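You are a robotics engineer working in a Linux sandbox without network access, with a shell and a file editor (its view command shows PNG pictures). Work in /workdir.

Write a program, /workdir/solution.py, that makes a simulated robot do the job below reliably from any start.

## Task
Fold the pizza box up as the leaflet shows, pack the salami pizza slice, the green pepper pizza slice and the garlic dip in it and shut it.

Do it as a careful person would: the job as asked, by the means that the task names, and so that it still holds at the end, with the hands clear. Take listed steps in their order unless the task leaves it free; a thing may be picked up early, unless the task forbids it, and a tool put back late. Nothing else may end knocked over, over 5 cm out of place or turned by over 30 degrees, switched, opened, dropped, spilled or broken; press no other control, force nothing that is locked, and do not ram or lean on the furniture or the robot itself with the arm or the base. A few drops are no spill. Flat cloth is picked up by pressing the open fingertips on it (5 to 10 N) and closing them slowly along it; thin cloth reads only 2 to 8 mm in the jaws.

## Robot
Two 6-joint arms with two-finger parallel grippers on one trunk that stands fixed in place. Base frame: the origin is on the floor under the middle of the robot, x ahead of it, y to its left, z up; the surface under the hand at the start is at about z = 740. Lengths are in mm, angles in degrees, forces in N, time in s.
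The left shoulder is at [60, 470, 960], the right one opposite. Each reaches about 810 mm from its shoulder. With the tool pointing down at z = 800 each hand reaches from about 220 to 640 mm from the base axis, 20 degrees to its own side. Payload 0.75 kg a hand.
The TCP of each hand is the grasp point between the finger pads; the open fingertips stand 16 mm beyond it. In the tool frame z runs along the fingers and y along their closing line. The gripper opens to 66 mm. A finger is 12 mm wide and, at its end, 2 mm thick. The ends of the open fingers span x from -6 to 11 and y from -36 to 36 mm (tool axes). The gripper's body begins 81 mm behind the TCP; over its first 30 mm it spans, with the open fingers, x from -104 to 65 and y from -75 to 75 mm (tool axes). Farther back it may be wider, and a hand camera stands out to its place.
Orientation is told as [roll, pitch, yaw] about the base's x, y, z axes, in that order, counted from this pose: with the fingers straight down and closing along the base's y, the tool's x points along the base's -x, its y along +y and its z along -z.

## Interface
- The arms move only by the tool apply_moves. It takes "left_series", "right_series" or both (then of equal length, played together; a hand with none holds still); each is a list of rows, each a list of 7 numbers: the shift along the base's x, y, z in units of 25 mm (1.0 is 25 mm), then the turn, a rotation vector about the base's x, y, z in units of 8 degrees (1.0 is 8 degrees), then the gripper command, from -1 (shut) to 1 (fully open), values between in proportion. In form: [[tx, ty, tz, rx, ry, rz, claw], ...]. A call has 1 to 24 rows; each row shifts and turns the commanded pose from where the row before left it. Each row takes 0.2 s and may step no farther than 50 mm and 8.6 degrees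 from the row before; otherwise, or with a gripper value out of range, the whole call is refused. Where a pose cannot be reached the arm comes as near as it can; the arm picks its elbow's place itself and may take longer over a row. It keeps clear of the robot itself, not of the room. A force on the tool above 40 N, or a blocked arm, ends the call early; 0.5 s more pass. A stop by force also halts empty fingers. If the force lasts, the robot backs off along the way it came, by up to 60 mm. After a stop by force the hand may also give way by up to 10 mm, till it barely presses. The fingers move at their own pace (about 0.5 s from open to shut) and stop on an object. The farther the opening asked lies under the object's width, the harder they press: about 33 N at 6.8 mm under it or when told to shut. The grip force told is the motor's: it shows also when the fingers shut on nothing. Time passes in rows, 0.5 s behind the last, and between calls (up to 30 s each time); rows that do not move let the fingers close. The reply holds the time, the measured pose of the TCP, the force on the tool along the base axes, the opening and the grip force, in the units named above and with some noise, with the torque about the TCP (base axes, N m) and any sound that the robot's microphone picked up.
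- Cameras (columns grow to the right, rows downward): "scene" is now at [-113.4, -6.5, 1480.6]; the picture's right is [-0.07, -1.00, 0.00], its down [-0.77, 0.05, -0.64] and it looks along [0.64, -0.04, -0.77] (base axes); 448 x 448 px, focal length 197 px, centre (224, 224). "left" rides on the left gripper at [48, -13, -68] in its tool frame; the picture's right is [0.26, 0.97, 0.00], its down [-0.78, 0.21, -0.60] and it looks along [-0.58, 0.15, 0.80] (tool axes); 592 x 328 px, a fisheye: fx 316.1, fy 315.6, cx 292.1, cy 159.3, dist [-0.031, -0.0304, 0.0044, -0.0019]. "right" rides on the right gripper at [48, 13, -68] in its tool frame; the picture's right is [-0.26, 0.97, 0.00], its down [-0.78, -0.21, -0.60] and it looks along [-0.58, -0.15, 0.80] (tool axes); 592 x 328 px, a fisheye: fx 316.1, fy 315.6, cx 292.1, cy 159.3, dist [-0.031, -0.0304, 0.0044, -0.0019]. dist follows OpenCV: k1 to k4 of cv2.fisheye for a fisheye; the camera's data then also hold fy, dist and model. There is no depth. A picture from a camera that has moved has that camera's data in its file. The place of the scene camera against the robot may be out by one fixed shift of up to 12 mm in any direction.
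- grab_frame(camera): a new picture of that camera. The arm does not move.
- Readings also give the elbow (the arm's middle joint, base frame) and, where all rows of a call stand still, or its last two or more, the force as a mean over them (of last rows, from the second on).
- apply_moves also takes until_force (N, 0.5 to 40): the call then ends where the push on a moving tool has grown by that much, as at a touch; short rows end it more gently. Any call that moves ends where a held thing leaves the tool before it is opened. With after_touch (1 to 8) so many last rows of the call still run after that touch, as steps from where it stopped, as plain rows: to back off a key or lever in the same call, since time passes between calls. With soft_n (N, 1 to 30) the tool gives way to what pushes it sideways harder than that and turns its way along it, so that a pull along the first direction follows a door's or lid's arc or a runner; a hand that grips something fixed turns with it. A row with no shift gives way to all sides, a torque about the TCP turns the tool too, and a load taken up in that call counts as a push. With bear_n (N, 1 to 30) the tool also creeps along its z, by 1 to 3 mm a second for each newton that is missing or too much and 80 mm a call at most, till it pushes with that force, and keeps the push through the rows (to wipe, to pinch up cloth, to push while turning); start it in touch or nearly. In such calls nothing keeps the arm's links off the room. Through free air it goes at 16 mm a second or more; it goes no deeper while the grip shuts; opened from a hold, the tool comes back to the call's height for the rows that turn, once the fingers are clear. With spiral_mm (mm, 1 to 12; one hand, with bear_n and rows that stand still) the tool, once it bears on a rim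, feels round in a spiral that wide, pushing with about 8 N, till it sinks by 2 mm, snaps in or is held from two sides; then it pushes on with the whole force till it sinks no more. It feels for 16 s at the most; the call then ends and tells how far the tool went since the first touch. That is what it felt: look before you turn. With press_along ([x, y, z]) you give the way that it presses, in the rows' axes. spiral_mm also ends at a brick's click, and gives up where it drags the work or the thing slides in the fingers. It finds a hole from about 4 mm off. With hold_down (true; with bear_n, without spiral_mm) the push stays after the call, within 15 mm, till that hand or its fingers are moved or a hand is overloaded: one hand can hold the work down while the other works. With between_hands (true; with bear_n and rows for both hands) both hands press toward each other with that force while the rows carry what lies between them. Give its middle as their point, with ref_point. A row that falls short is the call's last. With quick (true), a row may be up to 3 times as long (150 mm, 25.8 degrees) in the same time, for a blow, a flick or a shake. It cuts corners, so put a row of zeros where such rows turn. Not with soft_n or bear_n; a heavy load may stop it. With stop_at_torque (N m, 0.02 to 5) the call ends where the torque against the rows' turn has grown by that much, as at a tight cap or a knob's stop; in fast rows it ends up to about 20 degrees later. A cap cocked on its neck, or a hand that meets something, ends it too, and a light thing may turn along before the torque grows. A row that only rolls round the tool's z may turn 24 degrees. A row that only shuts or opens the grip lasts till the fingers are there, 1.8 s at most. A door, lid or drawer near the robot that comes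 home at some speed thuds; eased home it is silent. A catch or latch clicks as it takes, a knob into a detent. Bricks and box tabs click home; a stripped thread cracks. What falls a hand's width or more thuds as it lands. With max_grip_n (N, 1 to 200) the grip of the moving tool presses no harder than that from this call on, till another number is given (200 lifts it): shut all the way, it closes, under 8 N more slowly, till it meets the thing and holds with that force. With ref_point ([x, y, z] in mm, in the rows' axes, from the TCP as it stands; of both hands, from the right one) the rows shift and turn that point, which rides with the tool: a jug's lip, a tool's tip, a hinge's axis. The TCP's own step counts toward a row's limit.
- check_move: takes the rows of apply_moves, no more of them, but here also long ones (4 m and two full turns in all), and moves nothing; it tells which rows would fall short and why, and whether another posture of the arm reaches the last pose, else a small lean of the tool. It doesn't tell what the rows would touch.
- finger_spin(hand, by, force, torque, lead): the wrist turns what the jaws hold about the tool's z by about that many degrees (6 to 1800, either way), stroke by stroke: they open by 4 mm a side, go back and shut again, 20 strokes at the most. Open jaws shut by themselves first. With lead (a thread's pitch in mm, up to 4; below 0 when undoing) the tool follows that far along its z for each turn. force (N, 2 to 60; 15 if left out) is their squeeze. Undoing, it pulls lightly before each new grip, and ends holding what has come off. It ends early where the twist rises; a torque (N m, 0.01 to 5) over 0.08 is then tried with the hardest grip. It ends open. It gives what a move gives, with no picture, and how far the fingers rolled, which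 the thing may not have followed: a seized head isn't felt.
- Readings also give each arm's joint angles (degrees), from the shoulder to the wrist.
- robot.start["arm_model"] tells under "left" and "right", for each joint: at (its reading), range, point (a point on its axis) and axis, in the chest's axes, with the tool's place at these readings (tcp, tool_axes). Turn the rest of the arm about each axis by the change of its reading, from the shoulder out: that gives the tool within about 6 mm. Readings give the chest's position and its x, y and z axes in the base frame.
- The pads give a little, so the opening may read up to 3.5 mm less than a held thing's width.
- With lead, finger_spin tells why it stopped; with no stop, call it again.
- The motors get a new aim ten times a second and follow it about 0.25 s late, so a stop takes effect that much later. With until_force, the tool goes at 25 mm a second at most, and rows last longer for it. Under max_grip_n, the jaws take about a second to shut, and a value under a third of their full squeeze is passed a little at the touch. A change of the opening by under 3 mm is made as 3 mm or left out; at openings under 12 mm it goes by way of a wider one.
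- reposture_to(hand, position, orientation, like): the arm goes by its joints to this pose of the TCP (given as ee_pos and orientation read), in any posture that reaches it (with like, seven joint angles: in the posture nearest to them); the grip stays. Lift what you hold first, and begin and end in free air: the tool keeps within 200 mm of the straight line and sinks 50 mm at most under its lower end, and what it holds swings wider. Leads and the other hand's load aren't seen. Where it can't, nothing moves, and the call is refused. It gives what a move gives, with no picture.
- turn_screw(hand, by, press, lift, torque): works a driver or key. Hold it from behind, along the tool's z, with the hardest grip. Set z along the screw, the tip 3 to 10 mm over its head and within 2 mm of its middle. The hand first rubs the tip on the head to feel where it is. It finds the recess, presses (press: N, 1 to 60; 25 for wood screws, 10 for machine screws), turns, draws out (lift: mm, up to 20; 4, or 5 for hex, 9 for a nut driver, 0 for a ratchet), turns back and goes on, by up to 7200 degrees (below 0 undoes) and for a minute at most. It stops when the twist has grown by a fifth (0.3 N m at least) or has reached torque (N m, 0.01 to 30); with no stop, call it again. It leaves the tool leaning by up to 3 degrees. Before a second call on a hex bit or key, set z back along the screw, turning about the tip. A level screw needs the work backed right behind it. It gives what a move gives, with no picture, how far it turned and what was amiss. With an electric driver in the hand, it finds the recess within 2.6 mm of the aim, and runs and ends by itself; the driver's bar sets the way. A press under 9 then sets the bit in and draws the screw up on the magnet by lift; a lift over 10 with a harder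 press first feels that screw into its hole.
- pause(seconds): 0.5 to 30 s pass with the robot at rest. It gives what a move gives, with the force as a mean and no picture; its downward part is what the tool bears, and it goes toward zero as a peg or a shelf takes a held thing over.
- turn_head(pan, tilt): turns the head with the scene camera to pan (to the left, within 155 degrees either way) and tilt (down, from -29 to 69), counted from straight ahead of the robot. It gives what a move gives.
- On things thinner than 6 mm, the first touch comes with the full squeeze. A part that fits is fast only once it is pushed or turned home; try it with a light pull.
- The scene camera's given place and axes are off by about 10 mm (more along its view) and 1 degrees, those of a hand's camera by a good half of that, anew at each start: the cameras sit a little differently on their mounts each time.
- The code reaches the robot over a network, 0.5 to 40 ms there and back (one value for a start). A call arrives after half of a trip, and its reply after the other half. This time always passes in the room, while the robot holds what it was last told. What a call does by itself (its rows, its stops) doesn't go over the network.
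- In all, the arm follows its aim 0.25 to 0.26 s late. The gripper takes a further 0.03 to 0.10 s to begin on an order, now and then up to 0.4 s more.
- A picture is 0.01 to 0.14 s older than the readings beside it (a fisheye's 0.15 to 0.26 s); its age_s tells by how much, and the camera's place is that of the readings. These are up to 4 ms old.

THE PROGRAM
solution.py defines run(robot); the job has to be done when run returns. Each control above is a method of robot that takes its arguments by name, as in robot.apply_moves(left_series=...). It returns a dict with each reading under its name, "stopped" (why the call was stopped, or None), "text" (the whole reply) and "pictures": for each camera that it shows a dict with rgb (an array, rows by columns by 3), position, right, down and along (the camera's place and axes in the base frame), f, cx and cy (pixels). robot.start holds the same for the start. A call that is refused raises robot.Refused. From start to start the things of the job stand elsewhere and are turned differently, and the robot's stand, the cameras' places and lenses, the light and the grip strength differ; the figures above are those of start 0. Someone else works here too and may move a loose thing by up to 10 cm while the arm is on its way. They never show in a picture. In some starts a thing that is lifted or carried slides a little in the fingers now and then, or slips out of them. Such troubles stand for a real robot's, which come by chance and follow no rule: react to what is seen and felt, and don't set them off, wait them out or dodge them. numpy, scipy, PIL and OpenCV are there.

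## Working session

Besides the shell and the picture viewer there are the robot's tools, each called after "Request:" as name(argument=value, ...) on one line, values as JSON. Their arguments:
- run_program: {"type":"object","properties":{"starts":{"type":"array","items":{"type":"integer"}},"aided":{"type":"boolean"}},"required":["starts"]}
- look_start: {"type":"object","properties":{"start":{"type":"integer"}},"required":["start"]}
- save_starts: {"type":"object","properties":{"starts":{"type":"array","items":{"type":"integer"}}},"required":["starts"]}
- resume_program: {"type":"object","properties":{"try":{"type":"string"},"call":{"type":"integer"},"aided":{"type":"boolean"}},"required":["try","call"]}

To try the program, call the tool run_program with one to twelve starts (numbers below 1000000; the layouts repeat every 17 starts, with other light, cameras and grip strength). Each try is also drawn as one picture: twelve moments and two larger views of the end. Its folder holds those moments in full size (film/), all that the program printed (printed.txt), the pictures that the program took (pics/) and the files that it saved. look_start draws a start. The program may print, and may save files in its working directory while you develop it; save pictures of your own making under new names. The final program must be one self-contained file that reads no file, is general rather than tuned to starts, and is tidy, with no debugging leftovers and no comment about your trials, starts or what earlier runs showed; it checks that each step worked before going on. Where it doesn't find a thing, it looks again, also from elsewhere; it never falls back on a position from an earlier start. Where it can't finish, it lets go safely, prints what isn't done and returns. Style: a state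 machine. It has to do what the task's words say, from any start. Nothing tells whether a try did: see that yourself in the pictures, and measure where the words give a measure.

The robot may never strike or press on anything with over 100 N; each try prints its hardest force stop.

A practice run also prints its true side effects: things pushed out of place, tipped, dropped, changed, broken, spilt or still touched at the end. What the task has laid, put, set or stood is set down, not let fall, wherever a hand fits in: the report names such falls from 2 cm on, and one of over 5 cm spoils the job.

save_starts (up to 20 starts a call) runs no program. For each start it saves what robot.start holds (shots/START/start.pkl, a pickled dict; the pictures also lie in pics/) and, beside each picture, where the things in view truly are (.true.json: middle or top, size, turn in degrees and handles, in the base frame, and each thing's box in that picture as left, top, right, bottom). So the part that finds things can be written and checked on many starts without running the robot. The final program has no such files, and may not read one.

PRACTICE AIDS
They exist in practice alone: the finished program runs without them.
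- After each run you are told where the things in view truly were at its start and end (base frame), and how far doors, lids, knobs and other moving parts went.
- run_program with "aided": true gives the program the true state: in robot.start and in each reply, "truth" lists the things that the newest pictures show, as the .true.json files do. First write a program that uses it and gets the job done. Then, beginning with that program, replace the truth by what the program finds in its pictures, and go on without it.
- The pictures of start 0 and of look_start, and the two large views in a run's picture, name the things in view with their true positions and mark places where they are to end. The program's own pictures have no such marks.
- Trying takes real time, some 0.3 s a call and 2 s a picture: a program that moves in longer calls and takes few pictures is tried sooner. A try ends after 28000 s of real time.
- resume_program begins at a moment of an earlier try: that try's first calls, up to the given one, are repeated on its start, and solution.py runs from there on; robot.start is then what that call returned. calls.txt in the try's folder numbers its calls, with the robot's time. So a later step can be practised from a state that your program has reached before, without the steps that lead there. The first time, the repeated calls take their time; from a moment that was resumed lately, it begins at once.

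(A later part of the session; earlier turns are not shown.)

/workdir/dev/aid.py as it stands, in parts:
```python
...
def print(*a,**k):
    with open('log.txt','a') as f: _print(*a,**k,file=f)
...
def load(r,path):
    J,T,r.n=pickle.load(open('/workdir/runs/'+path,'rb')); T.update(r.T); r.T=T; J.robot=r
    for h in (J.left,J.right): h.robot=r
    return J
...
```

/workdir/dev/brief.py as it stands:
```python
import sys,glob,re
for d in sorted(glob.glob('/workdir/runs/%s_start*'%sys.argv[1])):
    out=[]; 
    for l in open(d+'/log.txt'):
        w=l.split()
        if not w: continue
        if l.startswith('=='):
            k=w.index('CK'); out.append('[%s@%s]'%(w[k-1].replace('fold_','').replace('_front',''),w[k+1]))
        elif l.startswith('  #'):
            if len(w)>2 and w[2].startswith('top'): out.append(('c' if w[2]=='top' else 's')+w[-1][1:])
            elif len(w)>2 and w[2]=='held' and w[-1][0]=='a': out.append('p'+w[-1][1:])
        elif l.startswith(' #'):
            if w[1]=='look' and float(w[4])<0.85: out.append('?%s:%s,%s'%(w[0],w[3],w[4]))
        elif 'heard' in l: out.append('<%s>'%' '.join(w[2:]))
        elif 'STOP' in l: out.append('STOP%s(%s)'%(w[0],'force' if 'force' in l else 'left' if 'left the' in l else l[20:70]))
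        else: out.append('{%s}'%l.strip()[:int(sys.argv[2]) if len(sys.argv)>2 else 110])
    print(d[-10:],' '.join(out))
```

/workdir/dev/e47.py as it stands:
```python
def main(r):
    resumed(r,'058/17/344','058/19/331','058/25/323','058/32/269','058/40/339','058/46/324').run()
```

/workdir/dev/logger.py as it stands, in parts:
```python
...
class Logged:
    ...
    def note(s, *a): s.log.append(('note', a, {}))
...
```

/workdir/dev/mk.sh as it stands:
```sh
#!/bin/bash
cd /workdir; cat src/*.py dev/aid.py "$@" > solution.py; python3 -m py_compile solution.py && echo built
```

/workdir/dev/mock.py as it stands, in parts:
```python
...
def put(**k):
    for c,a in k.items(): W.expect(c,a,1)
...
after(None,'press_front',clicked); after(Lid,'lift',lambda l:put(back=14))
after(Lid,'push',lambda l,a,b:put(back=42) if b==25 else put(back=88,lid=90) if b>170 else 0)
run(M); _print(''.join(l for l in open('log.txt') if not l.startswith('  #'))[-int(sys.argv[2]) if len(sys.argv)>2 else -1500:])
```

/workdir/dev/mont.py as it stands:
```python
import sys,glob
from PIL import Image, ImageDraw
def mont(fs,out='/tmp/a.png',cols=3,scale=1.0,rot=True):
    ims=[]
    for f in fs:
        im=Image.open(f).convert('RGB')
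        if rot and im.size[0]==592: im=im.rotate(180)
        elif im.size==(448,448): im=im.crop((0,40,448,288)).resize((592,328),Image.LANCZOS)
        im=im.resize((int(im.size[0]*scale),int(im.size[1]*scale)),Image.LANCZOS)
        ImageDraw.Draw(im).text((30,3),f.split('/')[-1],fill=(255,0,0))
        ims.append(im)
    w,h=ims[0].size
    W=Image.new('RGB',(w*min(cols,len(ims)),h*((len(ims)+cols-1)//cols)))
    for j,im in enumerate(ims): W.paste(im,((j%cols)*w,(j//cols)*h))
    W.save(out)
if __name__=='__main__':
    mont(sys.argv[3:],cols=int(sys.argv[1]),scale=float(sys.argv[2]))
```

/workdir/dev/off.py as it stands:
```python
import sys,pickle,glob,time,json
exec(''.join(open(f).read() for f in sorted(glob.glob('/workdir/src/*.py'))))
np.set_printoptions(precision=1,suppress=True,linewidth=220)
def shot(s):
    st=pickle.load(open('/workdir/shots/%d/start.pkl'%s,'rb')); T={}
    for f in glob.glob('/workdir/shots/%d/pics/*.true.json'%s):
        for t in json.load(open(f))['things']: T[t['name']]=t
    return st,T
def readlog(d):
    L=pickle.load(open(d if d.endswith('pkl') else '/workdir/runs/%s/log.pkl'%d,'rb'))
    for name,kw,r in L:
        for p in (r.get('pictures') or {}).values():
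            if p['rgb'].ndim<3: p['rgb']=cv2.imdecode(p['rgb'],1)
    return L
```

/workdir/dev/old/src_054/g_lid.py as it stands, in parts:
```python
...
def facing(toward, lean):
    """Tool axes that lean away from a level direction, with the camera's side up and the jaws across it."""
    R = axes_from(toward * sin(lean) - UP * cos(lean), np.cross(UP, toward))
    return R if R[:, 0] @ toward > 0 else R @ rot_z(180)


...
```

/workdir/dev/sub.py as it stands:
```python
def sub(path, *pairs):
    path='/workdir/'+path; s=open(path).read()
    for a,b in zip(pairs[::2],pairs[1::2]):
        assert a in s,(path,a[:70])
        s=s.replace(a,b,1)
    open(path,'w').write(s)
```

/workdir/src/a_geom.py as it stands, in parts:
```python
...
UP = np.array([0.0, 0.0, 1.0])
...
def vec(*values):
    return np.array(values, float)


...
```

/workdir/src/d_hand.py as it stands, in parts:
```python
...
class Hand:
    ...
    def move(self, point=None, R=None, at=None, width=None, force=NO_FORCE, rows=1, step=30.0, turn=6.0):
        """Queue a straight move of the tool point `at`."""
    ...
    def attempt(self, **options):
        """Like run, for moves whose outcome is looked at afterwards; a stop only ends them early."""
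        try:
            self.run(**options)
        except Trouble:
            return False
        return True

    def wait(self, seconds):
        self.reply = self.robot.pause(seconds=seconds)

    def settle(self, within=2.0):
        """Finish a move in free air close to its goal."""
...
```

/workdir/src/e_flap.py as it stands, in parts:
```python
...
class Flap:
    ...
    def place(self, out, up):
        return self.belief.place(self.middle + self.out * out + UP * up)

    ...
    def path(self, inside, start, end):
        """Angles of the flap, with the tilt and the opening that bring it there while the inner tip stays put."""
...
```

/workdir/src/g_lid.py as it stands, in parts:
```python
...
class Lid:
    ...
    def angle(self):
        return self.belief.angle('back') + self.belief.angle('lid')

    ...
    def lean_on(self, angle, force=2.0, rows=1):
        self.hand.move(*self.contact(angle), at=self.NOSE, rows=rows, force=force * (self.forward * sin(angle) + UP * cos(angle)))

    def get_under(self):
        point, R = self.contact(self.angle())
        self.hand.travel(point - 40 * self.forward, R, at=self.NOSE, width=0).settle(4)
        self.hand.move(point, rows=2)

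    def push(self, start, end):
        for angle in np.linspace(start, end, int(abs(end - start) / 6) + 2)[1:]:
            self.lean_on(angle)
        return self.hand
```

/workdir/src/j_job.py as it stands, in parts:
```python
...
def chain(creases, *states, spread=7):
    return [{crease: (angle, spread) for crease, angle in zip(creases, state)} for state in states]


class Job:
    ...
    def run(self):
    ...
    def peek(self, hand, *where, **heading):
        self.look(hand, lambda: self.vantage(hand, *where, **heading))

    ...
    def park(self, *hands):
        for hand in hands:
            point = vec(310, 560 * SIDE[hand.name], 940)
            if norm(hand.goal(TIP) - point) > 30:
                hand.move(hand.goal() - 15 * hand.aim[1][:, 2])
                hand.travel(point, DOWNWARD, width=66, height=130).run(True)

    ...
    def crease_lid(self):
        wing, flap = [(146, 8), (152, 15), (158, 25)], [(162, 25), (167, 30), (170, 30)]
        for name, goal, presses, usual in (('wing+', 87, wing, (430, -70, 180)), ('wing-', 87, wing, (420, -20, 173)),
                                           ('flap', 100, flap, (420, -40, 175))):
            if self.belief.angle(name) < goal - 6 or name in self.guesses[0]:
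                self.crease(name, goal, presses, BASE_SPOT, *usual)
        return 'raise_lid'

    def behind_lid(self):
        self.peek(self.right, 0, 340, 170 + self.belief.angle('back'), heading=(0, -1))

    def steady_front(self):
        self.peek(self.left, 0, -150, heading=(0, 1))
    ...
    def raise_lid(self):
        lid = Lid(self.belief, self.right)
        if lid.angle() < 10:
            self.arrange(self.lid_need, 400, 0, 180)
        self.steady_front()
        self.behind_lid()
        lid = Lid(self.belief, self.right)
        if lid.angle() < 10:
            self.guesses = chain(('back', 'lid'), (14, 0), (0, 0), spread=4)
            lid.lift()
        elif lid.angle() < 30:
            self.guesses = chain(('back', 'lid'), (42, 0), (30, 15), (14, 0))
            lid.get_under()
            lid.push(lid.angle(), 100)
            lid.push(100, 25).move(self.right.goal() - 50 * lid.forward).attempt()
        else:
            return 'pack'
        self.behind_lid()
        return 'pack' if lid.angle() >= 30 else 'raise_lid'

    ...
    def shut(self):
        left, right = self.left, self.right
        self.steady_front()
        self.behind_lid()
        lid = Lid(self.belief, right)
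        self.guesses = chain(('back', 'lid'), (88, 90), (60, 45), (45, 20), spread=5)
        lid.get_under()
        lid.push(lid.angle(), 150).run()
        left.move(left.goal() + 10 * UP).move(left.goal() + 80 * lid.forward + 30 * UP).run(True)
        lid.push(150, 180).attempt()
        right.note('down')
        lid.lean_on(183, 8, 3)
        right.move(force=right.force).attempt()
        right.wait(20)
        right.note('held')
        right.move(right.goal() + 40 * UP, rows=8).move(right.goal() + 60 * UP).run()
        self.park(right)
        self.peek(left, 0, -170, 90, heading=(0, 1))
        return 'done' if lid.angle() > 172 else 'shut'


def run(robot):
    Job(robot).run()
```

View /workdir/runs/059_start17/film.png

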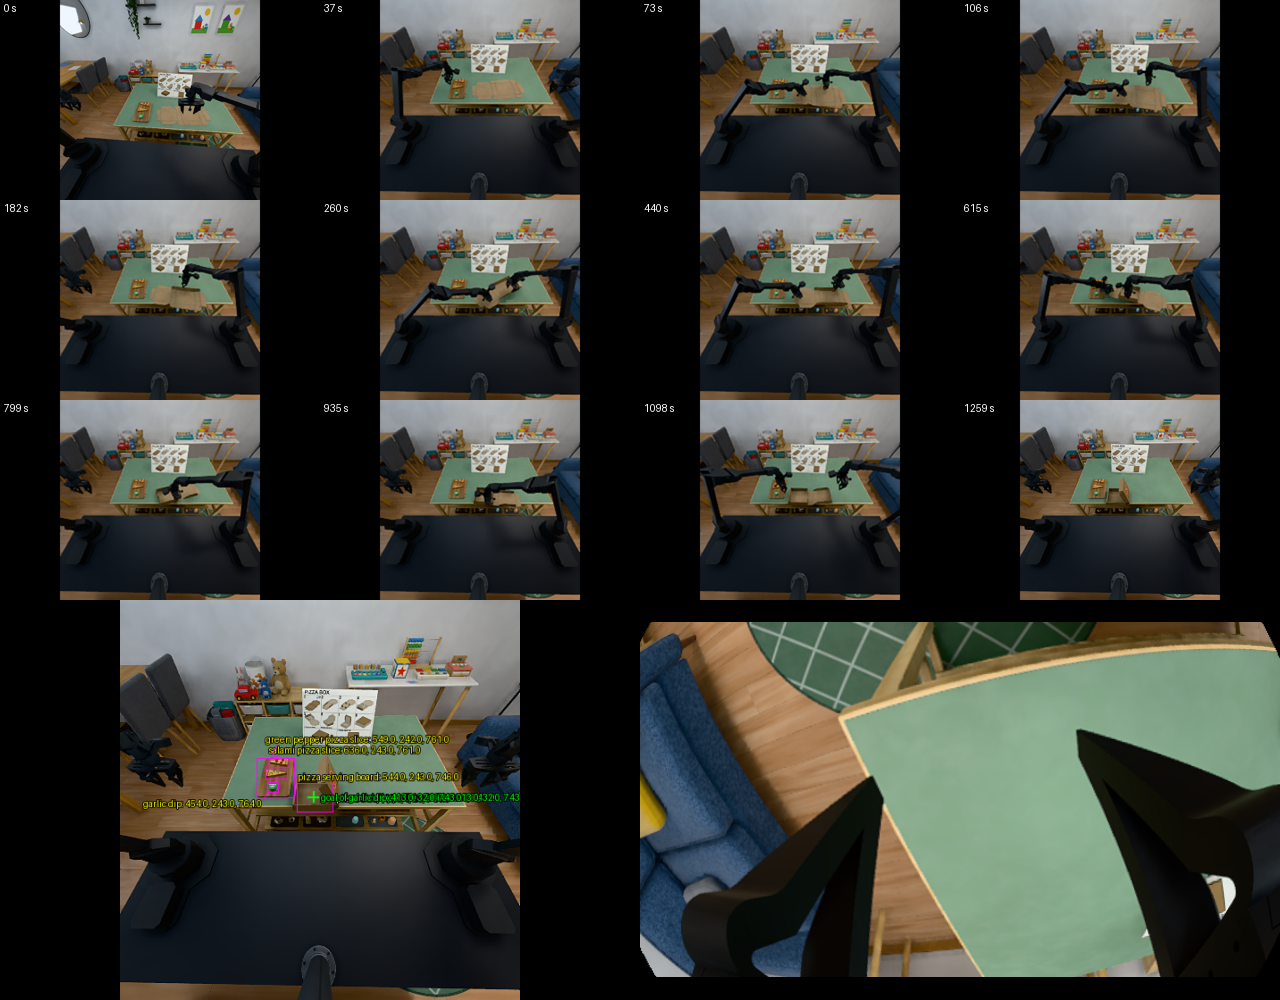

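```bash
cd /workdir && python3 dev/see.py 059_17:592,600,618,622,644,647; for d in runs/04[3-9]* runs/05[0-3]*; do echo $d $(cat $d/printed.txt $d/log.txt 2>/dev/null| grep -a "li=" | tail -1 | cut -c1-200); done
```

```text
592 113 1.00 [414.9  16.9 178.6] ([416.0, 17.0, 741.0], 178.0) {}
600 90 1.00 [415.1  16.6 178.7] ([416.0, 18.0, 741.0], 178.0) {'back': 29, 'lid': 0}
618 77 1.00 [408.6   9.2 178.7] ([415.0, 21.0, 741.0], 178.0) {'back': 29, 'lid': 4}
622 63 0.97 [411.5  23.4 179.1] ([412.0, 24.0, 741.0], 179.0) {}
644 24 1.00 [411.8  33.5 179.6] ([413.0, 34.0, 741.0], 178.0) {'back': 45, 'lid': 20}
647 59 0.98 [413.7  32.9 179.7] ([413.0, 34.0, 741.0], 178.0) {}
runs/043_start15
runs/044_start15
runs/045_start15
runs/046_start15
runs/047_start15
runs/048_start15
runs/049_start15
runs/050_start15
runs/051_start15 TROUBLE stopped in row 3 (right hand): the force on the tool passed its limit at 42 N (the readings are from after the stop); the commanded pose is now the measured one 439,-54,765 y178 t15 to=89 in=9
runs/052_start15
runs/053_start15 off p0,-68,180 F1,1,-2 w0/18 432,-35,741 y173 t0 fr=89 to=94 in=85 li=44 fl=89 si+=90 be+=89 wi+=86 si-=90 wi-=100
```

View /tmp/a.png

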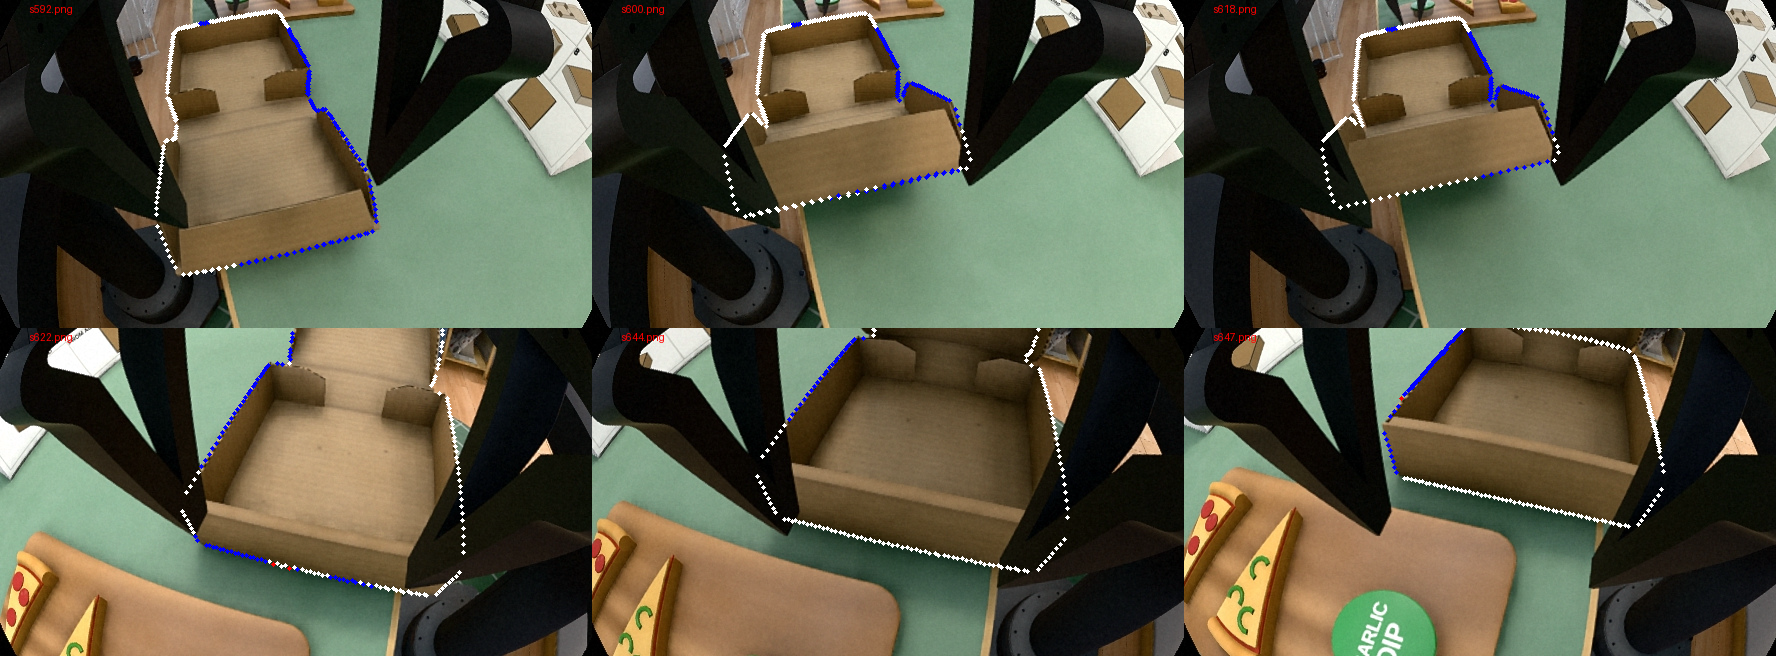

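```bash
cd /workdir && ls -d runs/04[89]* runs/05[0-6]*; for d in runs/05[1-6]*; do echo $d; cat $d/printed.txt $d/log.txt 2>/dev/null| grep -a "li=\|shut" | tail -14 | cut -c1-170| sed 's/fr=.*in=[0-9]*//'; done; ls -t dev/e4*.py | head -8
```

```text
runs/048_start15
runs/049_start15
runs/050_start15
runs/051_start15
runs/052_start15
runs/053_start15
runs/054_start15
runs/055_start15
runs/056_start17
runs/056_start19
runs/056_start25
runs/056_start28
runs/051_start15
421,-61,741 y173 t0 to=81 in=98 ba=5 li=10 fl=79 si+=89 be+=80 wi+=86 si-=89 be-=80 wi-=100
press p-1,-88,54 F-1,-0,21 w24/0 421,-61,741 y173 t0 to=81 in=98 ba=5 li=10 fl=79 si+=89 be+=80 wi+=86 si-=89 be-=80 wi-=100
up p4,92,175 F5,5,1 w0/18 421,-61,743 y173 t1 to=81 in=98 ba=23 li=83 fl=79 si+=89 be+=80 wi+=86 si-=89 be-=81 wi-=100
a120 p-20,39,195 F11,24,25 w0/18 436,-55,762 y177 t13 to=86 in=93 ba=28 li=83 fl=79 si+=89 be+=104 wi+=86 si-=89 be-=89 wi-=100
TROUBLE stopped in row 3 (right hand): the force on the tool passed its limit at 42 N (the readings are from after the stop); the commanded pose is now the measured one 4
runs/052_start15
runs/053_start15
up p1,91,174 F3,3,0 w0/17 422,-59,742 y173 t0 to=88 in=91 ba=84 li=10 fl=94 si+=90 be+=93 wi+=86 si-=89 be-=93 wi-=100
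a120 p1,27,161 F4,7,1 w0/18 422,-59,742 y173 t0 to=88 in=91 ba=91 li=30 fl=94 si+=90 be+=93 wi+=86 si-=89 be-=93 wi-=100
a132 p1,1,150 F4,7,0 w0/18 422,-59,742 y173 t0 to=88 in=91 ba=91 li=42 fl=94 si+=90 be+=93 wi+=86 si-=89 be-=93 wi-=100
a145 p1,-24,132 F5,8,1 w0/18 422,-59,742 y173 t0 to=88 in=91 ba=91 li=54 fl=94 si+=90 be+=93 wi+=88 si-=89 be-=93 wi-=100
a158 p1,-45,107 F5,7,2 w0/17 422,-59,742 y173 t0 to=88 in=91 ba=91 li=68 fl=94 si+=90 be+=93 wi+=88 si-=89 be-=93 wi-=100
a166 p0,-57,89 F4,7,1 w0/18 423,-54,741 y173 t0  ba=91 li=76 fl=94 si+=90 wi+=88 si-=89 be-=93 wi-=100
a172 p-4,-66,87 F5,9,11 w0/18 429,-46,741 y173 t0  ba=91 li=76 fl=94 si+=90 wi+=88 si-=89 be-=93 wi-=100
a180 p-10,-77,87 F7,13,22 w0/17 436,-35,741 y173 t0  ba=91 li=76 fl=94 si+=90 wi+=88 si-=89 be-=93 wi-=100
press p-10,-77,87 F2,7,31 w0/17 436,-35,741 y173 t0  ba=91 li=76 fl=94 si+=90 wi+=88 si-=90 be-=93 wi-=100
off p-3,-70,86 F1,3,-2 w0/17 432,-36,741 y173 t0  ba=86 li=80 fl=89 si+=90 be+=89 wi+=88 si-=90 wi-=100
off p0,-68,180 F1,1,-2 w0/18 432,-35,741 y173 t0  li=44 fl=89 si+=90 be+=89 wi+=86 si-=90 wi-=100
runs/054_start15
in p2,-69,86 F6,-7,0 w10/0 422,-59,741 y173 t0  ba=91 li=68 fl=117 si+=90 fe+=90 wi+=88 si-=89 wi-=100
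a163 p1,-70,79 F-1,-1,2 w10/0 423,-64,741 y173 t0  ba=91 li=74 fl=117 si+=90 fe+=90 wi+=88 si-=89 wi-=100
a166 p3,-71,75 F-1,0,2 w10/0 422,-69,741 y173 t0  ba=91 li=77 fl=104 si+=90 fe+=90 wi+=88 si-=89 wi-=100
a169 p4,-71,73 F-1,1,1 w10/0 422,-71,742 y173 t0  ba=91 li=80 fl=96 si+=90 fe+=90 wi+=88 si-=89 wi-=100
a172 p5,-72,70 F-2,0,2 w10/0 422,-70,741 y173 t0  ba=91 li=83 fl=95 si+=90 fe+=90 wi+=88 si-=89 wi-=100
a175 p0,-64,64 F4,7,2 w0/18 422,-70,741 y173 t0  ba=91 li=86 fl=94 si+=90 fe+=90 wi+=88 si-=89 wi-=100
a178 p0,-65,55 F4,8,2 w0/18 422,-69,741 y173 t0  ba=91 li=90 fl=94 si+=90 fe+=90 wi+=88 si-=89 wi-=100
a180 p0,-67,50 F5,8,2 w0/18 422,-69,741 y173 t0  ba=91 li=91 fl=94 si+=90 fe+=90 wi+=88 si-=90 wi-=100
press p0,-66,49 F-3,-1,16 w0/18 422,-69,741 y173 t0  ba=91 li=92 fl=94 si+=90 fe+=90 wi+=88 si-=90 wi-=100
off p0,-68,81 F-1,-1,-3 w0/18 421,-70,742 y173 t0  ba=87 li=87 fl=92 si+=90 fe+=90 wi+=88 si-=90 wi-=100
off p0,-69,180 F-1,-0,-3 w0/17 421,-70,742 y173 t0  li=87 fl=92 si+=90 fe+=90 wi+=88 si-=90 wi-=100
runs/055_start15
runs/056_start17
runs/056_start19
runs/056_start25
runs/056_start28
dev/e47.py
dev/e46.py
dev/e45.py
dev/e44.py
dev/e43.py
dev/e42.py
dev/e41.py
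dev/e40.py
```

```bash
cd /workdir && cat dev/e44.py; cat runs/055_start15/printed.txt | cut -c1-170 | tail -30; grep -a "back wall\|box lid turns" runs/055_start15/*.txt | head -3 | cut -c1-300
```

```text
def main(X):
    X.load('054_start15/ck_z.pkl'); A=X.R; B=X.B; L=X.L
    D=Lid(B,A)
    def st(tag):
        A.picture(); L.picture(); print(tag,' '.join('%s=%.1f'%(k,X.r.ang(k)) for k in ('back','lid','flap','wing+','wing-')),'F',np.round(A.reading('wrist_force')))
    st('start'); A.reply=X.r.pause(seconds=30); st('30s')
    B.x[36:39]+=B.direction(vec(0,0,0))
    p=B.place(vec(0,-60,52)); R=facing(D.forward,20)
    for force,hold in ((6,30),(30,3),(12,60)):
        A.move(p+30*UP,R,at=D.NOSE).move(p,force=-3*UP,rows=3).move(force=-force*UP,rows=2).attempt(); st('press%d'%force)
        for k in range(math.ceil(hold/30)): A.reply=X.r.pause(seconds=min(30,hold))
        A.move(p+50*UP,rows=12).run(); st('off')
    A.reply=X.r.pause(seconds=30); st('30s')
start back=87.0 lid=86.6 flap=91.7 wing+=88.1 wing-=99.7 F [ 1.  0. -4.]
30s back=87.0 lid=86.6 flap=91.7 wing+=88.1 wing-=99.7 F [ 0.  0. -3.]
press6 back=87.7 lid=94.5 flap=91.6 wing+=88.0 wing-=99.7 F [1. 0. 5.]
off back=87.4 lid=91.2 flap=91.0 wing+=88.0 wing-=99.6 F [ 1.  0. -4.]
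press30 back=87.6 lid=94.6 flap=90.7 wing+=88.0 wing-=99.6 F [ 4.  4. 24.]
off back=87.3 lid=89.9 flap=90.4 wing+=88.0 wing-=99.5 F [ 0.  0. -4.]
press12 back=87.8 lid=94.4 flap=90.4 wing+=88.0 wing-=99.4 F [ 3.  4. 13.]
off back=87.3 lid=90.6 flap=88.6 wing+=88.0 wing-=99.4 F [ 2.  2. -2.]
30s back=87.3 lid=90.6 flap=88.6 wing+=88.0 wing-=99.4 F [ 2.  2. -3.]
```

```bash
cd /workdir && python3 - <<'EOF'
from PIL import Image
im=Image.open('start0/pics/000_scene.png'); print(im.size)
import glob
print(glob.glob('runs/059_start17/film/*'))
print(glob.glob('pics/*')[:20])
EOF
python3 -c "
import json
d=json.load(open('/workdir/shots/0/pics/000_scene.true.json'))
for t in d['things']: 
  if t['name'] in('pizza box','pizza box inside','pizza box lid','pizza box lid flap','pizza box back wall','garlic dip','salami pizza slice'): print(t)
print([k for k in d if k!='things'])
"
```

```text
(448, 448)
['runs/059_start17/film/09_935s.png', 'runs/059_start17/film/02_73s.png', 'runs/059_start17/film/03_106s.png', 'runs/059_start17/film/06_440s.png', 'runs/059_start17/film/04_182s.png', 'runs/059_start17/film/07_615s.png', 'runs/059_start17/film/00_0s.png', 'runs/059_start17/film/10_1098s.png', 'runs/059_start17/film/01_37s.png', 'runs/059_start17/film/08_799s.png', 'runs/059_start17/film/11_1259s.png', 'runs/059_start17/film/05_260s.png']
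[]
{'name': 'pizza box', 'centre': [539.0, -265.0, 741.0], 'size': [173.0, 183.0, 3.0], 'yaw': 5.0, 'tilt': 0, 'foot_top_z': [740.0, 743.0], 'box': [244, 200, 289, 230]}
{'name': 'salami pizza slice', 'centre': [636.0, 243.0, 761.0], 'size': [115.0, 56.0, 18.0], 'yaw': -90.0, 'tilt': 0, 'foot_top_z': [752.0, 770.0], 'box': [153, 197, 176, 207]}
{'name': 'pizza box inside', 'top': [539.0, -263.0, 743.0], 'size': [146.0, 146.0], 'yaw': 5.0}
{'name': 'garlic dip', 'centre': [454.0, 243.0, 764.0], 'size': [51.0, 51.0, 24.0], 'yaw': -90.0, 'tilt': 0, 'foot_top_z': [752.0, 776.0], 'box': [153, 224, 165, 235]}
{'name': 'pizza box back wall', 'centre': [528.0, -149.0, 741.0], 'moves': 'turns', 'axis': [1.0, 0.09, 0.0], 'pivot': [530.0, -174.0, 741.0], 'now': -0.0, 'shut_open': [90.0, 0.0], 'box': [235, 204, 252, 231]}
{'name': 'pizza box lid', 'centre': [518.0, -39.0, 741.0], 'moves': 'turns', 'axis': [1.0, 0.09, 0.0], 'pivot': [526.0, -125.0, 741.0], 'now': 0.0, 'shut_open': [90.0, 0.0], 'box': [201, 205, 242, 235]}
['time_s']
```

```bash
cd /workdir && cat dev/e43.py; cat runs/054_start15/printed.txt | cut -c1-150 | head -20; ls /workdir/dev/*.png /workdir/pics 2>/dev/null | head
```

```text
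def main(X):
    X.load('053_start15/ck_y.pkl'); A=X.R; B=X.B; L=X.L
    see(X,L,False); D=Lid(B,A); inward=-D.forward
    def flap(angle,bend,d):
        t,o=B.panel('flap',back=90,lid=angle-90,flap=bend); return o+t@vec(0,313.6+d,-1.5)
    R=facing(inward,30); nose=vec(7.6,0,16)
    L.move(flap(160,94,26)-25*inward,R,at=nose,width=10).settle()
    L.move(flap(160,112,26),force=2*inward,rows=3).run(); L.note('in')
    for a,d in ((163,24),(166,20),(169,14),(172,8)):
        D.lean_on(a); A.run(); L.move(flap(a,112,d),force=2*inward).run(); L.note('a%d'%a)
    L.move(L.goal()-50*inward+30*UP).run(True)
    for a in (175,178,180):
        D.lean_on(a,3); A.run(); L.picture(); A.note('a%d'%a)
    D.lean_on(180,15,3); A.attempt(); L.picture(); A.note('press')
    A.move(A.goal()+30*UP,rows=4).run(); L.picture(); A.note('off')
    A.move(A.goal()+100*UP,rows=8).run(); L.picture(); A.note('off'); X.ckpt('z')
look left 58 1.00 0.6 [2.4 2.4 0.5] 739.6
in p2,-69,86 F6,-7,0 w10/0 422,-59,741 y173 t0 fr=89 to=88 in=91 ba=91 li=68 fl=117 si+=90 fe+=90 wi+=88 si-=89 wi-=100
a163 p1,-70,79 F-1,-1,2 w10/0 423,-64,741 y173 t0 fr=89 to=88 in=91 ba=91 li=74 fl=117 si+=90 fe+=90 wi+=88 si-=89 wi-=100
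a166 p3,-71,75 F-1,0,2 w10/0 422,-69,741 y173 t0 fr=89 to=88 in=91 ba=91 li=77 fl=104 si+=90 fe+=90 wi+=88 si-=89 wi-=100
a169 p4,-71,73 F-1,1,1 w10/0 422,-71,742 y173 t0 fr=89 to=88 in=91 ba=91 li=80 fl=96 si+=90 fe+=90 wi+=88 si-=89 wi-=100
a172 p5,-72,70 F-2,0,2 w10/0 422,-70,741 y173 t0 fr=89 to=88 in=91 ba=91 li=83 fl=95 si+=90 fe+=90 wi+=88 si-=89 wi-=100
a175 p0,-64,64 F4,7,2 w0/18 422,-70,741 y173 t0 fr=89 to=88 in=91 ba=91 li=86 fl=94 si+=90 fe+=90 wi+=88 si-=89 wi-=100
a178 p0,-65,55 F4,8,2 w0/18 422,-69,741 y173 t0 fr=89 to=88 in=91 ba=91 li=90 fl=94 si+=90 fe+=90 wi+=88 si-=89 wi-=100
a180 p0,-67,50 F5,8,2 w0/18 422,-69,741 y173 t0 fr=89 to=88 in=91 ba=91 li=91 fl=94 si+=90 fe+=90 wi+=88 si-=90 wi-=100
press p0,-66,49 F-3,-1,16 w0/18 422,-69,741 y173 t0 fr=89 to=88 in=91 ba=91 li=92 fl=94 si+=90 fe+=90 wi+=88 si-=90 wi-=100
off p0,-68,81 F-1,-1,-3 w0/18 421,-70,742 y173 t0 fr=89 to=88 in=91 ba=87 li=87 fl=92 si+=90 fe+=90 wi+=88 si-=90 wi-=100
off p0,-69,180 F-1,-0,-3 w0/17 421,-70,742 y173 t0 fr=89 to=88 in=91 li=87 fl=92 si+=90 fe+=90 wi+=88 si-=90 wi-=100
CK z 581
/workdir/pics:
```

```bash
cd /workdir && python3 - <<'EOF'
from PIL import Image
import glob
im=Image.open('runs/059_start17/film/11_1259s.png'); print(im.size)
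best=[]
import numpy as np
for f in glob.glob('shots/*/pics/*right.png')+glob.glob('runs/058_start*/pics/*right*.png')[:200]:
    a=np.asarray(Image.open(f).convert('RGB')).astype(int); w=((a.min(2)>170)&(a.max(2)-a.min(2)<30)).mean(); best.append((w,f))
best.sort(reverse=True); print(best[:4])
import os
os.system('python3 dev/mont.py 2 1.3 '+' '.join(f for w,f in best[:4]))
EOF
```

```text
(640, 400)
[(np.float64(0.1251493490441661), 'runs/058_start19/pics/411_right.png'), (np.float64(0.12399575642715886), 'shots/2/pics/000_right.png'), (np.float64(0.11162038562953197), 'runs/058_start19/pics/115_right.png'), (np.float64(0.11017839485827291), 'runs/058_start19/pics/396_right.png')]
```

View /tmp/a.png

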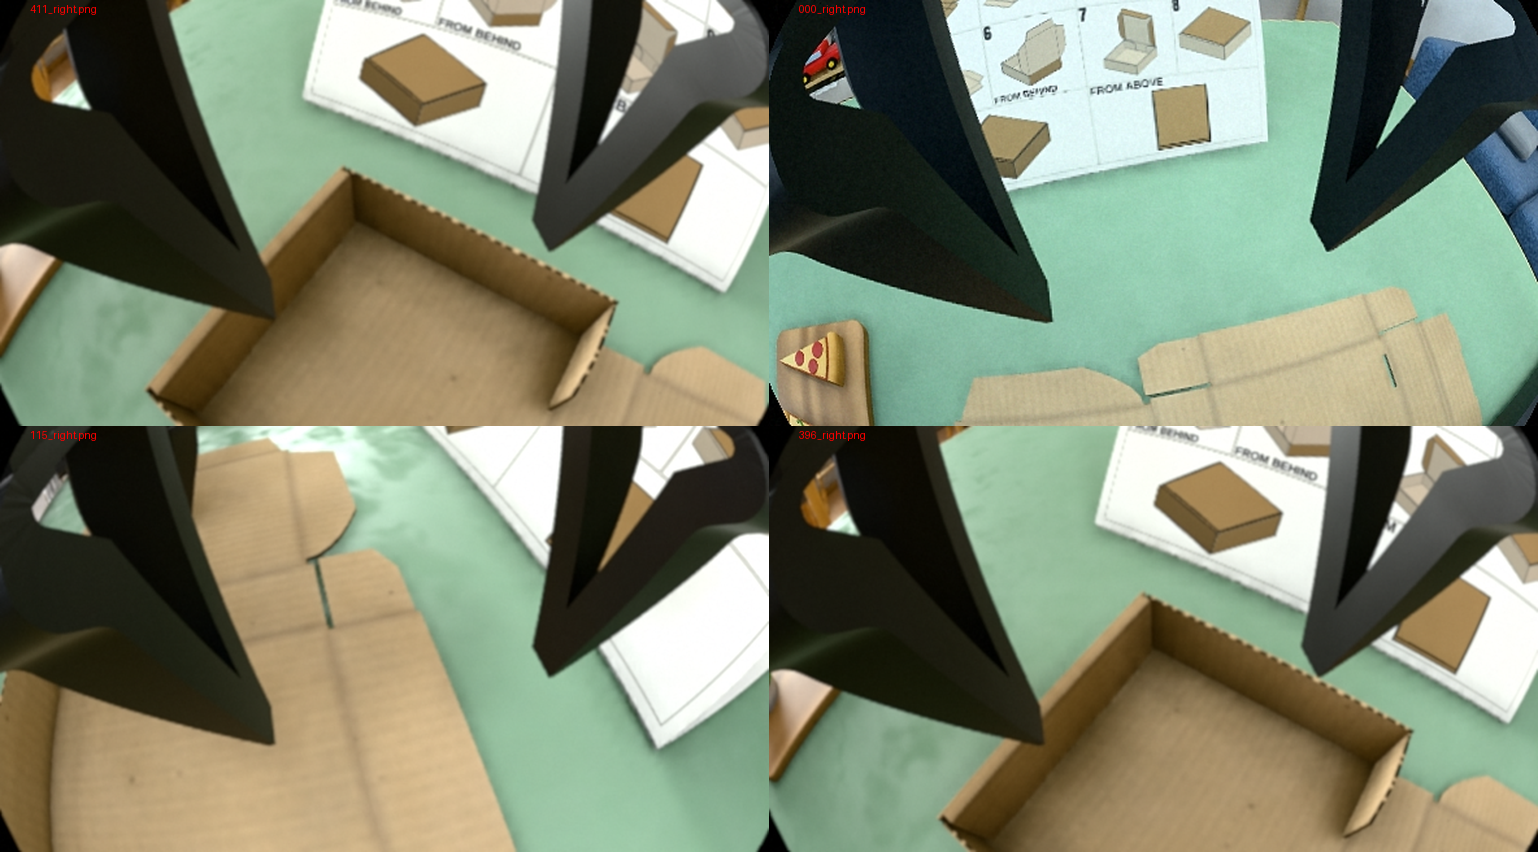

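```bash
cd /workdir && cat > /tmp/ed.py <<'EOF'
import sys; sys.path.insert(0,'/workdir/dev')
from sub import sub
sub('src/j_job.py',
"""        wing, flap = [(146, 8), (152, 15), (158, 25)], [(162, 25), (167, 30), (170, 30)]
        for name, goal, presses, usual in (('wing+', 87, wing, (430, -70, 180)), ('wing-', 87, wing, (420, -20, 173)),
                                           ('flap', 100, flap, (420, -40, 175))):""",
"""        wing, flap = [(128, 2), (135, 4)], [(143, 8), (150, 15), (158, 25)]
        for name, goal, presses, usual in (('wing+', 64, wing, (430, -70, 180)), ('wing-', 64, wing, (420, -20, 173)),
                                           ('flap', 87, flap, (420, -40, 175))):""",
"""    def behind_lid(self):
""","""    def behind_lid(self):
        if self.guesses == [{}]:
            self.guesses = [{crease: (self.belief.angle(crease), 4) for crease in ('back', 'lid')}]
""",
"elif lid.angle() < 30:","elif lid.angle() < 22:",
"(42, 0), (30, 15), (14, 0))","(32, 0), (30, 15), (14, 0))",
"lid.push(100, 25).move(","lid.push(100, 20).move(",
"if lid.angle() >= 30 else","if lid.angle() >= 22 else",
"""        self.guesses = chain(('back', 'lid'), (88, 90), (60, 45), (45, 20), spread=5)
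        lid.get_under()
        lid.push(lid.angle(), 150).run()
        left.move(left.goal() + 10 * UP).move(left.goal() + 80 * lid.forward + 30 * UP).run(True)
        lid.push(150, 180).attempt()
        right.note('down')
        lid.lean_on(183, 8, 3)
        right.move(force=right.force).attempt()
        right.wait(20)
        right.note('held')
        right.move(right.goal() + 40 * UP, rows=8).move(right.goal() + 60 * UP).run()
        self.park(right)
        self.peek(left, 0, -170, 90, heading=(0, 1))
""","""        self.guesses = chain(('back', 'lid'), (88, 90), (88, 74), (88, 55), (60, 45), (45, 20), spread=4)
        lid.get_under()
        lid.push(lid.angle(), 150).run()
        right.note('a150')
        lid.tuck_flap(left)
        lid.press_home()
        self.peek(right, 110, 20, 200, heading=(-1, 0))
""")
open('/workdir/src/g_lid.py','a').write('''
    def tuck_flap(self, helper):
        """The lid comes down till its flap stands on the front wall, and the other hand nudges the flap in."""
        def nudge(v):
            return helper.move(self.belief.place(vec(0, v, 61)), facing(-self.forward, 45), at=self.NOSE, rows=4)

        helper.move(helper.goal() + 8 * UP)
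        nudge(-118).settle()
        self.push(150, 162)
        self.hand.move(self.hand.goal() - 16 * UP, force=-5 * UP, rows=4).attempt()
        self.hand.note('stand')
        nudge(-75).attempt()
        helper.note('nudged')
        helper.move(helper.goal() + 50 * self.forward + 30 * UP, rows=3).run(True)

    def press_home(self):
        hand = self.hand
        hand.move(np.r_[hand.goal()[:2], self.belief.place(vec(0, 0, 49))[2]], facing(self.forward, 22), force=-5 * UP, rows=6)
        hand.move(force=-11 * UP, rows=3).attempt()
        hand.note('down')
        hand.wait(15)
        hand.move(hand.goal() + 30 * UP, rows=8).move(hand.goal() + 110 * UP).run(True)
        hand.note('off')
''')
sub('dev/mock.py',"if b==25 else put(back=88,lid=90) if b>170 else 0)","if b==20 else put(back=88,lid=90) if b>160 else 0)")
EOF
python3 /tmp/ed.py && dev/mk.sh dev/e47.py
```

```text
built
```

Request:
resume_program(try="058_start17", call=344, aided=true)

```text
start 17: the program ran to its end; ended at 1208 s after 309 calls; force stops 0; side effects: none; picture: runs/060_start17/film.png
truly, at the start (base frame, mm): pizza box middle [539.0, -265.0, 741.0], turned 5.0 degrees; salami pizza slice middle [636.0, 243.0, 761.0], turned -90.0 degrees; pizza box inside top [539.0, -264.0, 743.0], turned 5.0 degrees; green pepper pizza slice middle [549.0, 242.0, 761.0], turned 90.0 degrees; garlic dip middle [454.0, 243.0, 764.0], turned -90.0 degrees; pizza box left back ear middle [418.0, -160.0, 741.0], turned to 0.0 degrees (shut 90.0, open 0.0); pizza box left lid wing middle [417.0, -45.0, 741.0], turned to 0.0 degrees (shut 90.0, open 0.0); pizza box left side middle [428.0, -275.0, 741.0], turned to 0.0 degrees (shut 90.0, open 0.0); pizza box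 back wall middle [528.0, -149.0, 741.0], turned to -0.0 degrees (shut 90.0, open 0.0); pizza box lid middle [518.0, -39.0, 741.0], turned to 0.0 degrees (shut 90.0, open 0.0); pizza box left front ear middle [439.0, -392.0, 741.0], turned to -0.0 degrees (shut 90.0, open 0.0); pizza box lid flap middle [508.0, 67.0, 741.0], turned to 0.0 degrees (shut 90.0, open 0.0); pizza box front wall middle [549.0, -381.0, 741.0], turned to -0.0 degrees (shut 90.0, open 0.0); pizza box right back ear middle [639.0, -140.0, 741.0], turned to 0.0 degrees (shut 90.0, open 0.0); pizza box right lid wing middle [618.0, -26.0, 741.0], turned to 0.0 degrees (shut 90.0, open 0.0); pizza box wall top middle [552.0, -409.0, 741.0], turned to -0.0 degrees (shut 90.0, open 0.0)
truly, at the end (base frame, mm): pizza box middle [415.0, 110.0, 741.0], turned 171.0 degrees; salami pizza slice middle [642.0, 255.0, 761.0], turned -99.0 degrees; pizza box inside top [415.0, 108.0, 743.0], turned 171.0 degrees; green pepper pizza slice middle [555.0, 266.0, 761.0], turned 82.0 degrees; garlic dip middle [461.0, 274.0, 764.0], turned -97.0 degrees; pizza box wall top middle [429.0, 197.0, 791.0], turned to 87.5 degrees (shut 90.0, open 0.0); pizza box front wall middle [429.0, 200.0, 766.0], turned to 89.4 degrees (shut 90.0, open 0.0); pizza box inner wall middle [428.0, 193.0, 767.0], turned to 91.6 degrees (shut 90.0, open 0.0); pizza serving board middle [552.0, 270.0, 746.0], turned -99.0 degrees
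truly, parts that move: pizza box left back ear turns from 90 (shut) to 0 (open) degrees: 0 at the start, 0 to 101.2 on the way, 93.2 at the end; pizza box left lid wing turns from 90 (shut) to 0 (open) degrees: 0 at the start, 0 to 126 on the way, 39.6 at the end; pizza box left side turns from 90 (shut) to 0 (open) degrees: 0 at the start, 0 to 89.3 on the way, 89.1 at the end; pizza box back wall turns from 90 (shut) to 0 (open) degrees: -0 at the start, -0.4 to 90.9 on the way, 47.5 at the end; pizza box lid turns from 90 (shut) to 0 (open) degrees: 0 at the start, -1.5 to 68.4 on the way, 38.2 at the end; pizza box left front ear turns from 90 (shut) to 0 (open) degrees: -0 at the start, -0 to 89.6 on the way, 89.6 at the end; pizza box lid flap turns from 90 (shut) to 0 (open) degrees: 0 at the start, -48.4 to 152 on the way, -5.5 at the end; pizza box front wall turns from 90 (shut) to 0 (open) degrees: -0 at the start, -0 to 90.6 on the way, 89.4 at the end
```

```bash
cd /workdir && cat > dev/tl.sh <<'EOF'
#!/bin/bash
# tl.sh RUN PATTERN : log from the first line matching
sed -n "/$2/,\$p" /workdir/runs/${1/_/_start}/log.txt | sed -E 's/ (fr|to|in|si\+|si-|fe\+|fe-|be\+|be-)=(8[7-9]|9[0-3])//g; s/ z0\.[0-9]//' | cut -c1-${4:-150} | head -${3:-60}
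EOF
chmod +x dev/tl.sh; python3 dev/brief.py 060; dev/tl.sh 060_17 raise_lid
```

```text
60_start17 {RESUME 058_start17/ck_344.pkl 0.4} [crease_lid@344] [wing+@344] c1 STOP#383(left) STOP#384(left) c26 s135 [wing-@406] c0 c1 c5 STOP#468(left) STOP#469(left) c26 s126 [flap@495] c60 s136 p152 [raise_lid@550] [raise_lid@586] [pack@604] [shut@604] ?#631:n35,0.67 {shut: the box does not look as it should} {shut: the box is not in view} {shut: the box is not in view} {shut: the box is not in view} {shut: the box is not in view} {Not done: the step "shut" did not work, and what follows it is left.} {END t=1208 real=647 415,110,741 y171 t0 fr=89 to=88 in=92}
== raise_lid CK 550 t=995 420,-41,741 y174 t0 to=84 in=96 fl=90 wi-=71
 #555 look r n89 0.99 s1.6 at 417,-38,174 off -0,-2,0.5 
 #565 look r n57 0.98 s0.4 at 415,21,179 off -1,0,0.3 
 #569 look l n63 0.91 s0.4 at 416,21,179 off -0,0,0.1 
 #575 look r n112 0.99 s1.0 at 415,22,180 off -1,1,0.5 ba=-1~2(-0) li=1~2(0)
 #586 look r n106 1.00 s0.5 at 414,22,180 off -2,-0,0.6 ba=15~1(15) li=0~2(-1)
== raise_lid CK 586 t=1068 416,22,742 y179 t0 to=84 in=95 fl=90 wi+=69
 #590 look l n47 0.90 s1.1 at 414,24,179 off -0,-1,0.5 
 #596 look r n110 1.00 s0.9 at 413,24,180 off -1,-1,0.8 ba=13~2(15) li=-1~2(-2)
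 #604 look r n82 1.00 s0.6 at 412,24,180 off -2,-2,1.0 ba=29~2(59) li=-2~2(-0)
== pack CK 604 t=1108 414,26,741 y179 t0 fl=90 wi-=71
== shut CK 604 t=1108 414,26,741 y179 t0 fl=90 wi-=71
 #608 look l n38 0.97 s0.9 at 413,26,180 off 0,-3,-0.2 
 #614 look r n102 1.00 s1.2 at 412,27,180 off -1,-2,0.1 ba=27~1(59) li=-2~2(-1)
  #617 a150 p-2,-43,169 F12,17,22 w0/17 413,32,766 y180 t16 ba=91 li=42 fl=102 be+=97 wi+=67 wi-=70
  #619 stand p-11,-59,126 F4,5,25 w0/18 424,106,741 y172 t0 ba=91 li=43 fl=90 wi+=61 be-=101 wi-=61
  #620 nudged p-10,-95,54 F9,-15,-0 w24/0 433,101,742 y171 t0 ba=91 li=51 fl=108 wi+=42 be-=95 wi-=42
  #622 down p-14,-60,84 F2,4,22 w0/18 428,104,741 y174 t0 ba=91 li=66 fl=-48 be+=101 wi+=19 be-=101 wi-=19
  #624 off p-1,-52,193 F6,8,-1 w0/17 416,110,742 y172 t0 ba=70 li=50 fl=-8 wi+=38 wi-=40
 #628 look r n95 0.88 s3.1 at 411,108,172 off -4,-2,0.8 ba=57~2(56) li=42~2(43) fl=91~1(-6) wi+=68~1(39) wi-=69~1(40)
 #631 look r n35 0.67 s2.0 at 400,71,173 off -15,-39,2.2 ba=57~2(48) fl=91~1(-6) wi+=68~1(39) wi-=69~1(40)
shut: the box does not look as it should
shut: the box is not in view
shut: the box is not in view
shut: the box is not in view
shut: the box is not in view
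Not done: the step "shut" did not work, and what follows it is left.
END t=1208 real=647 415,110,741 y171 t0
```

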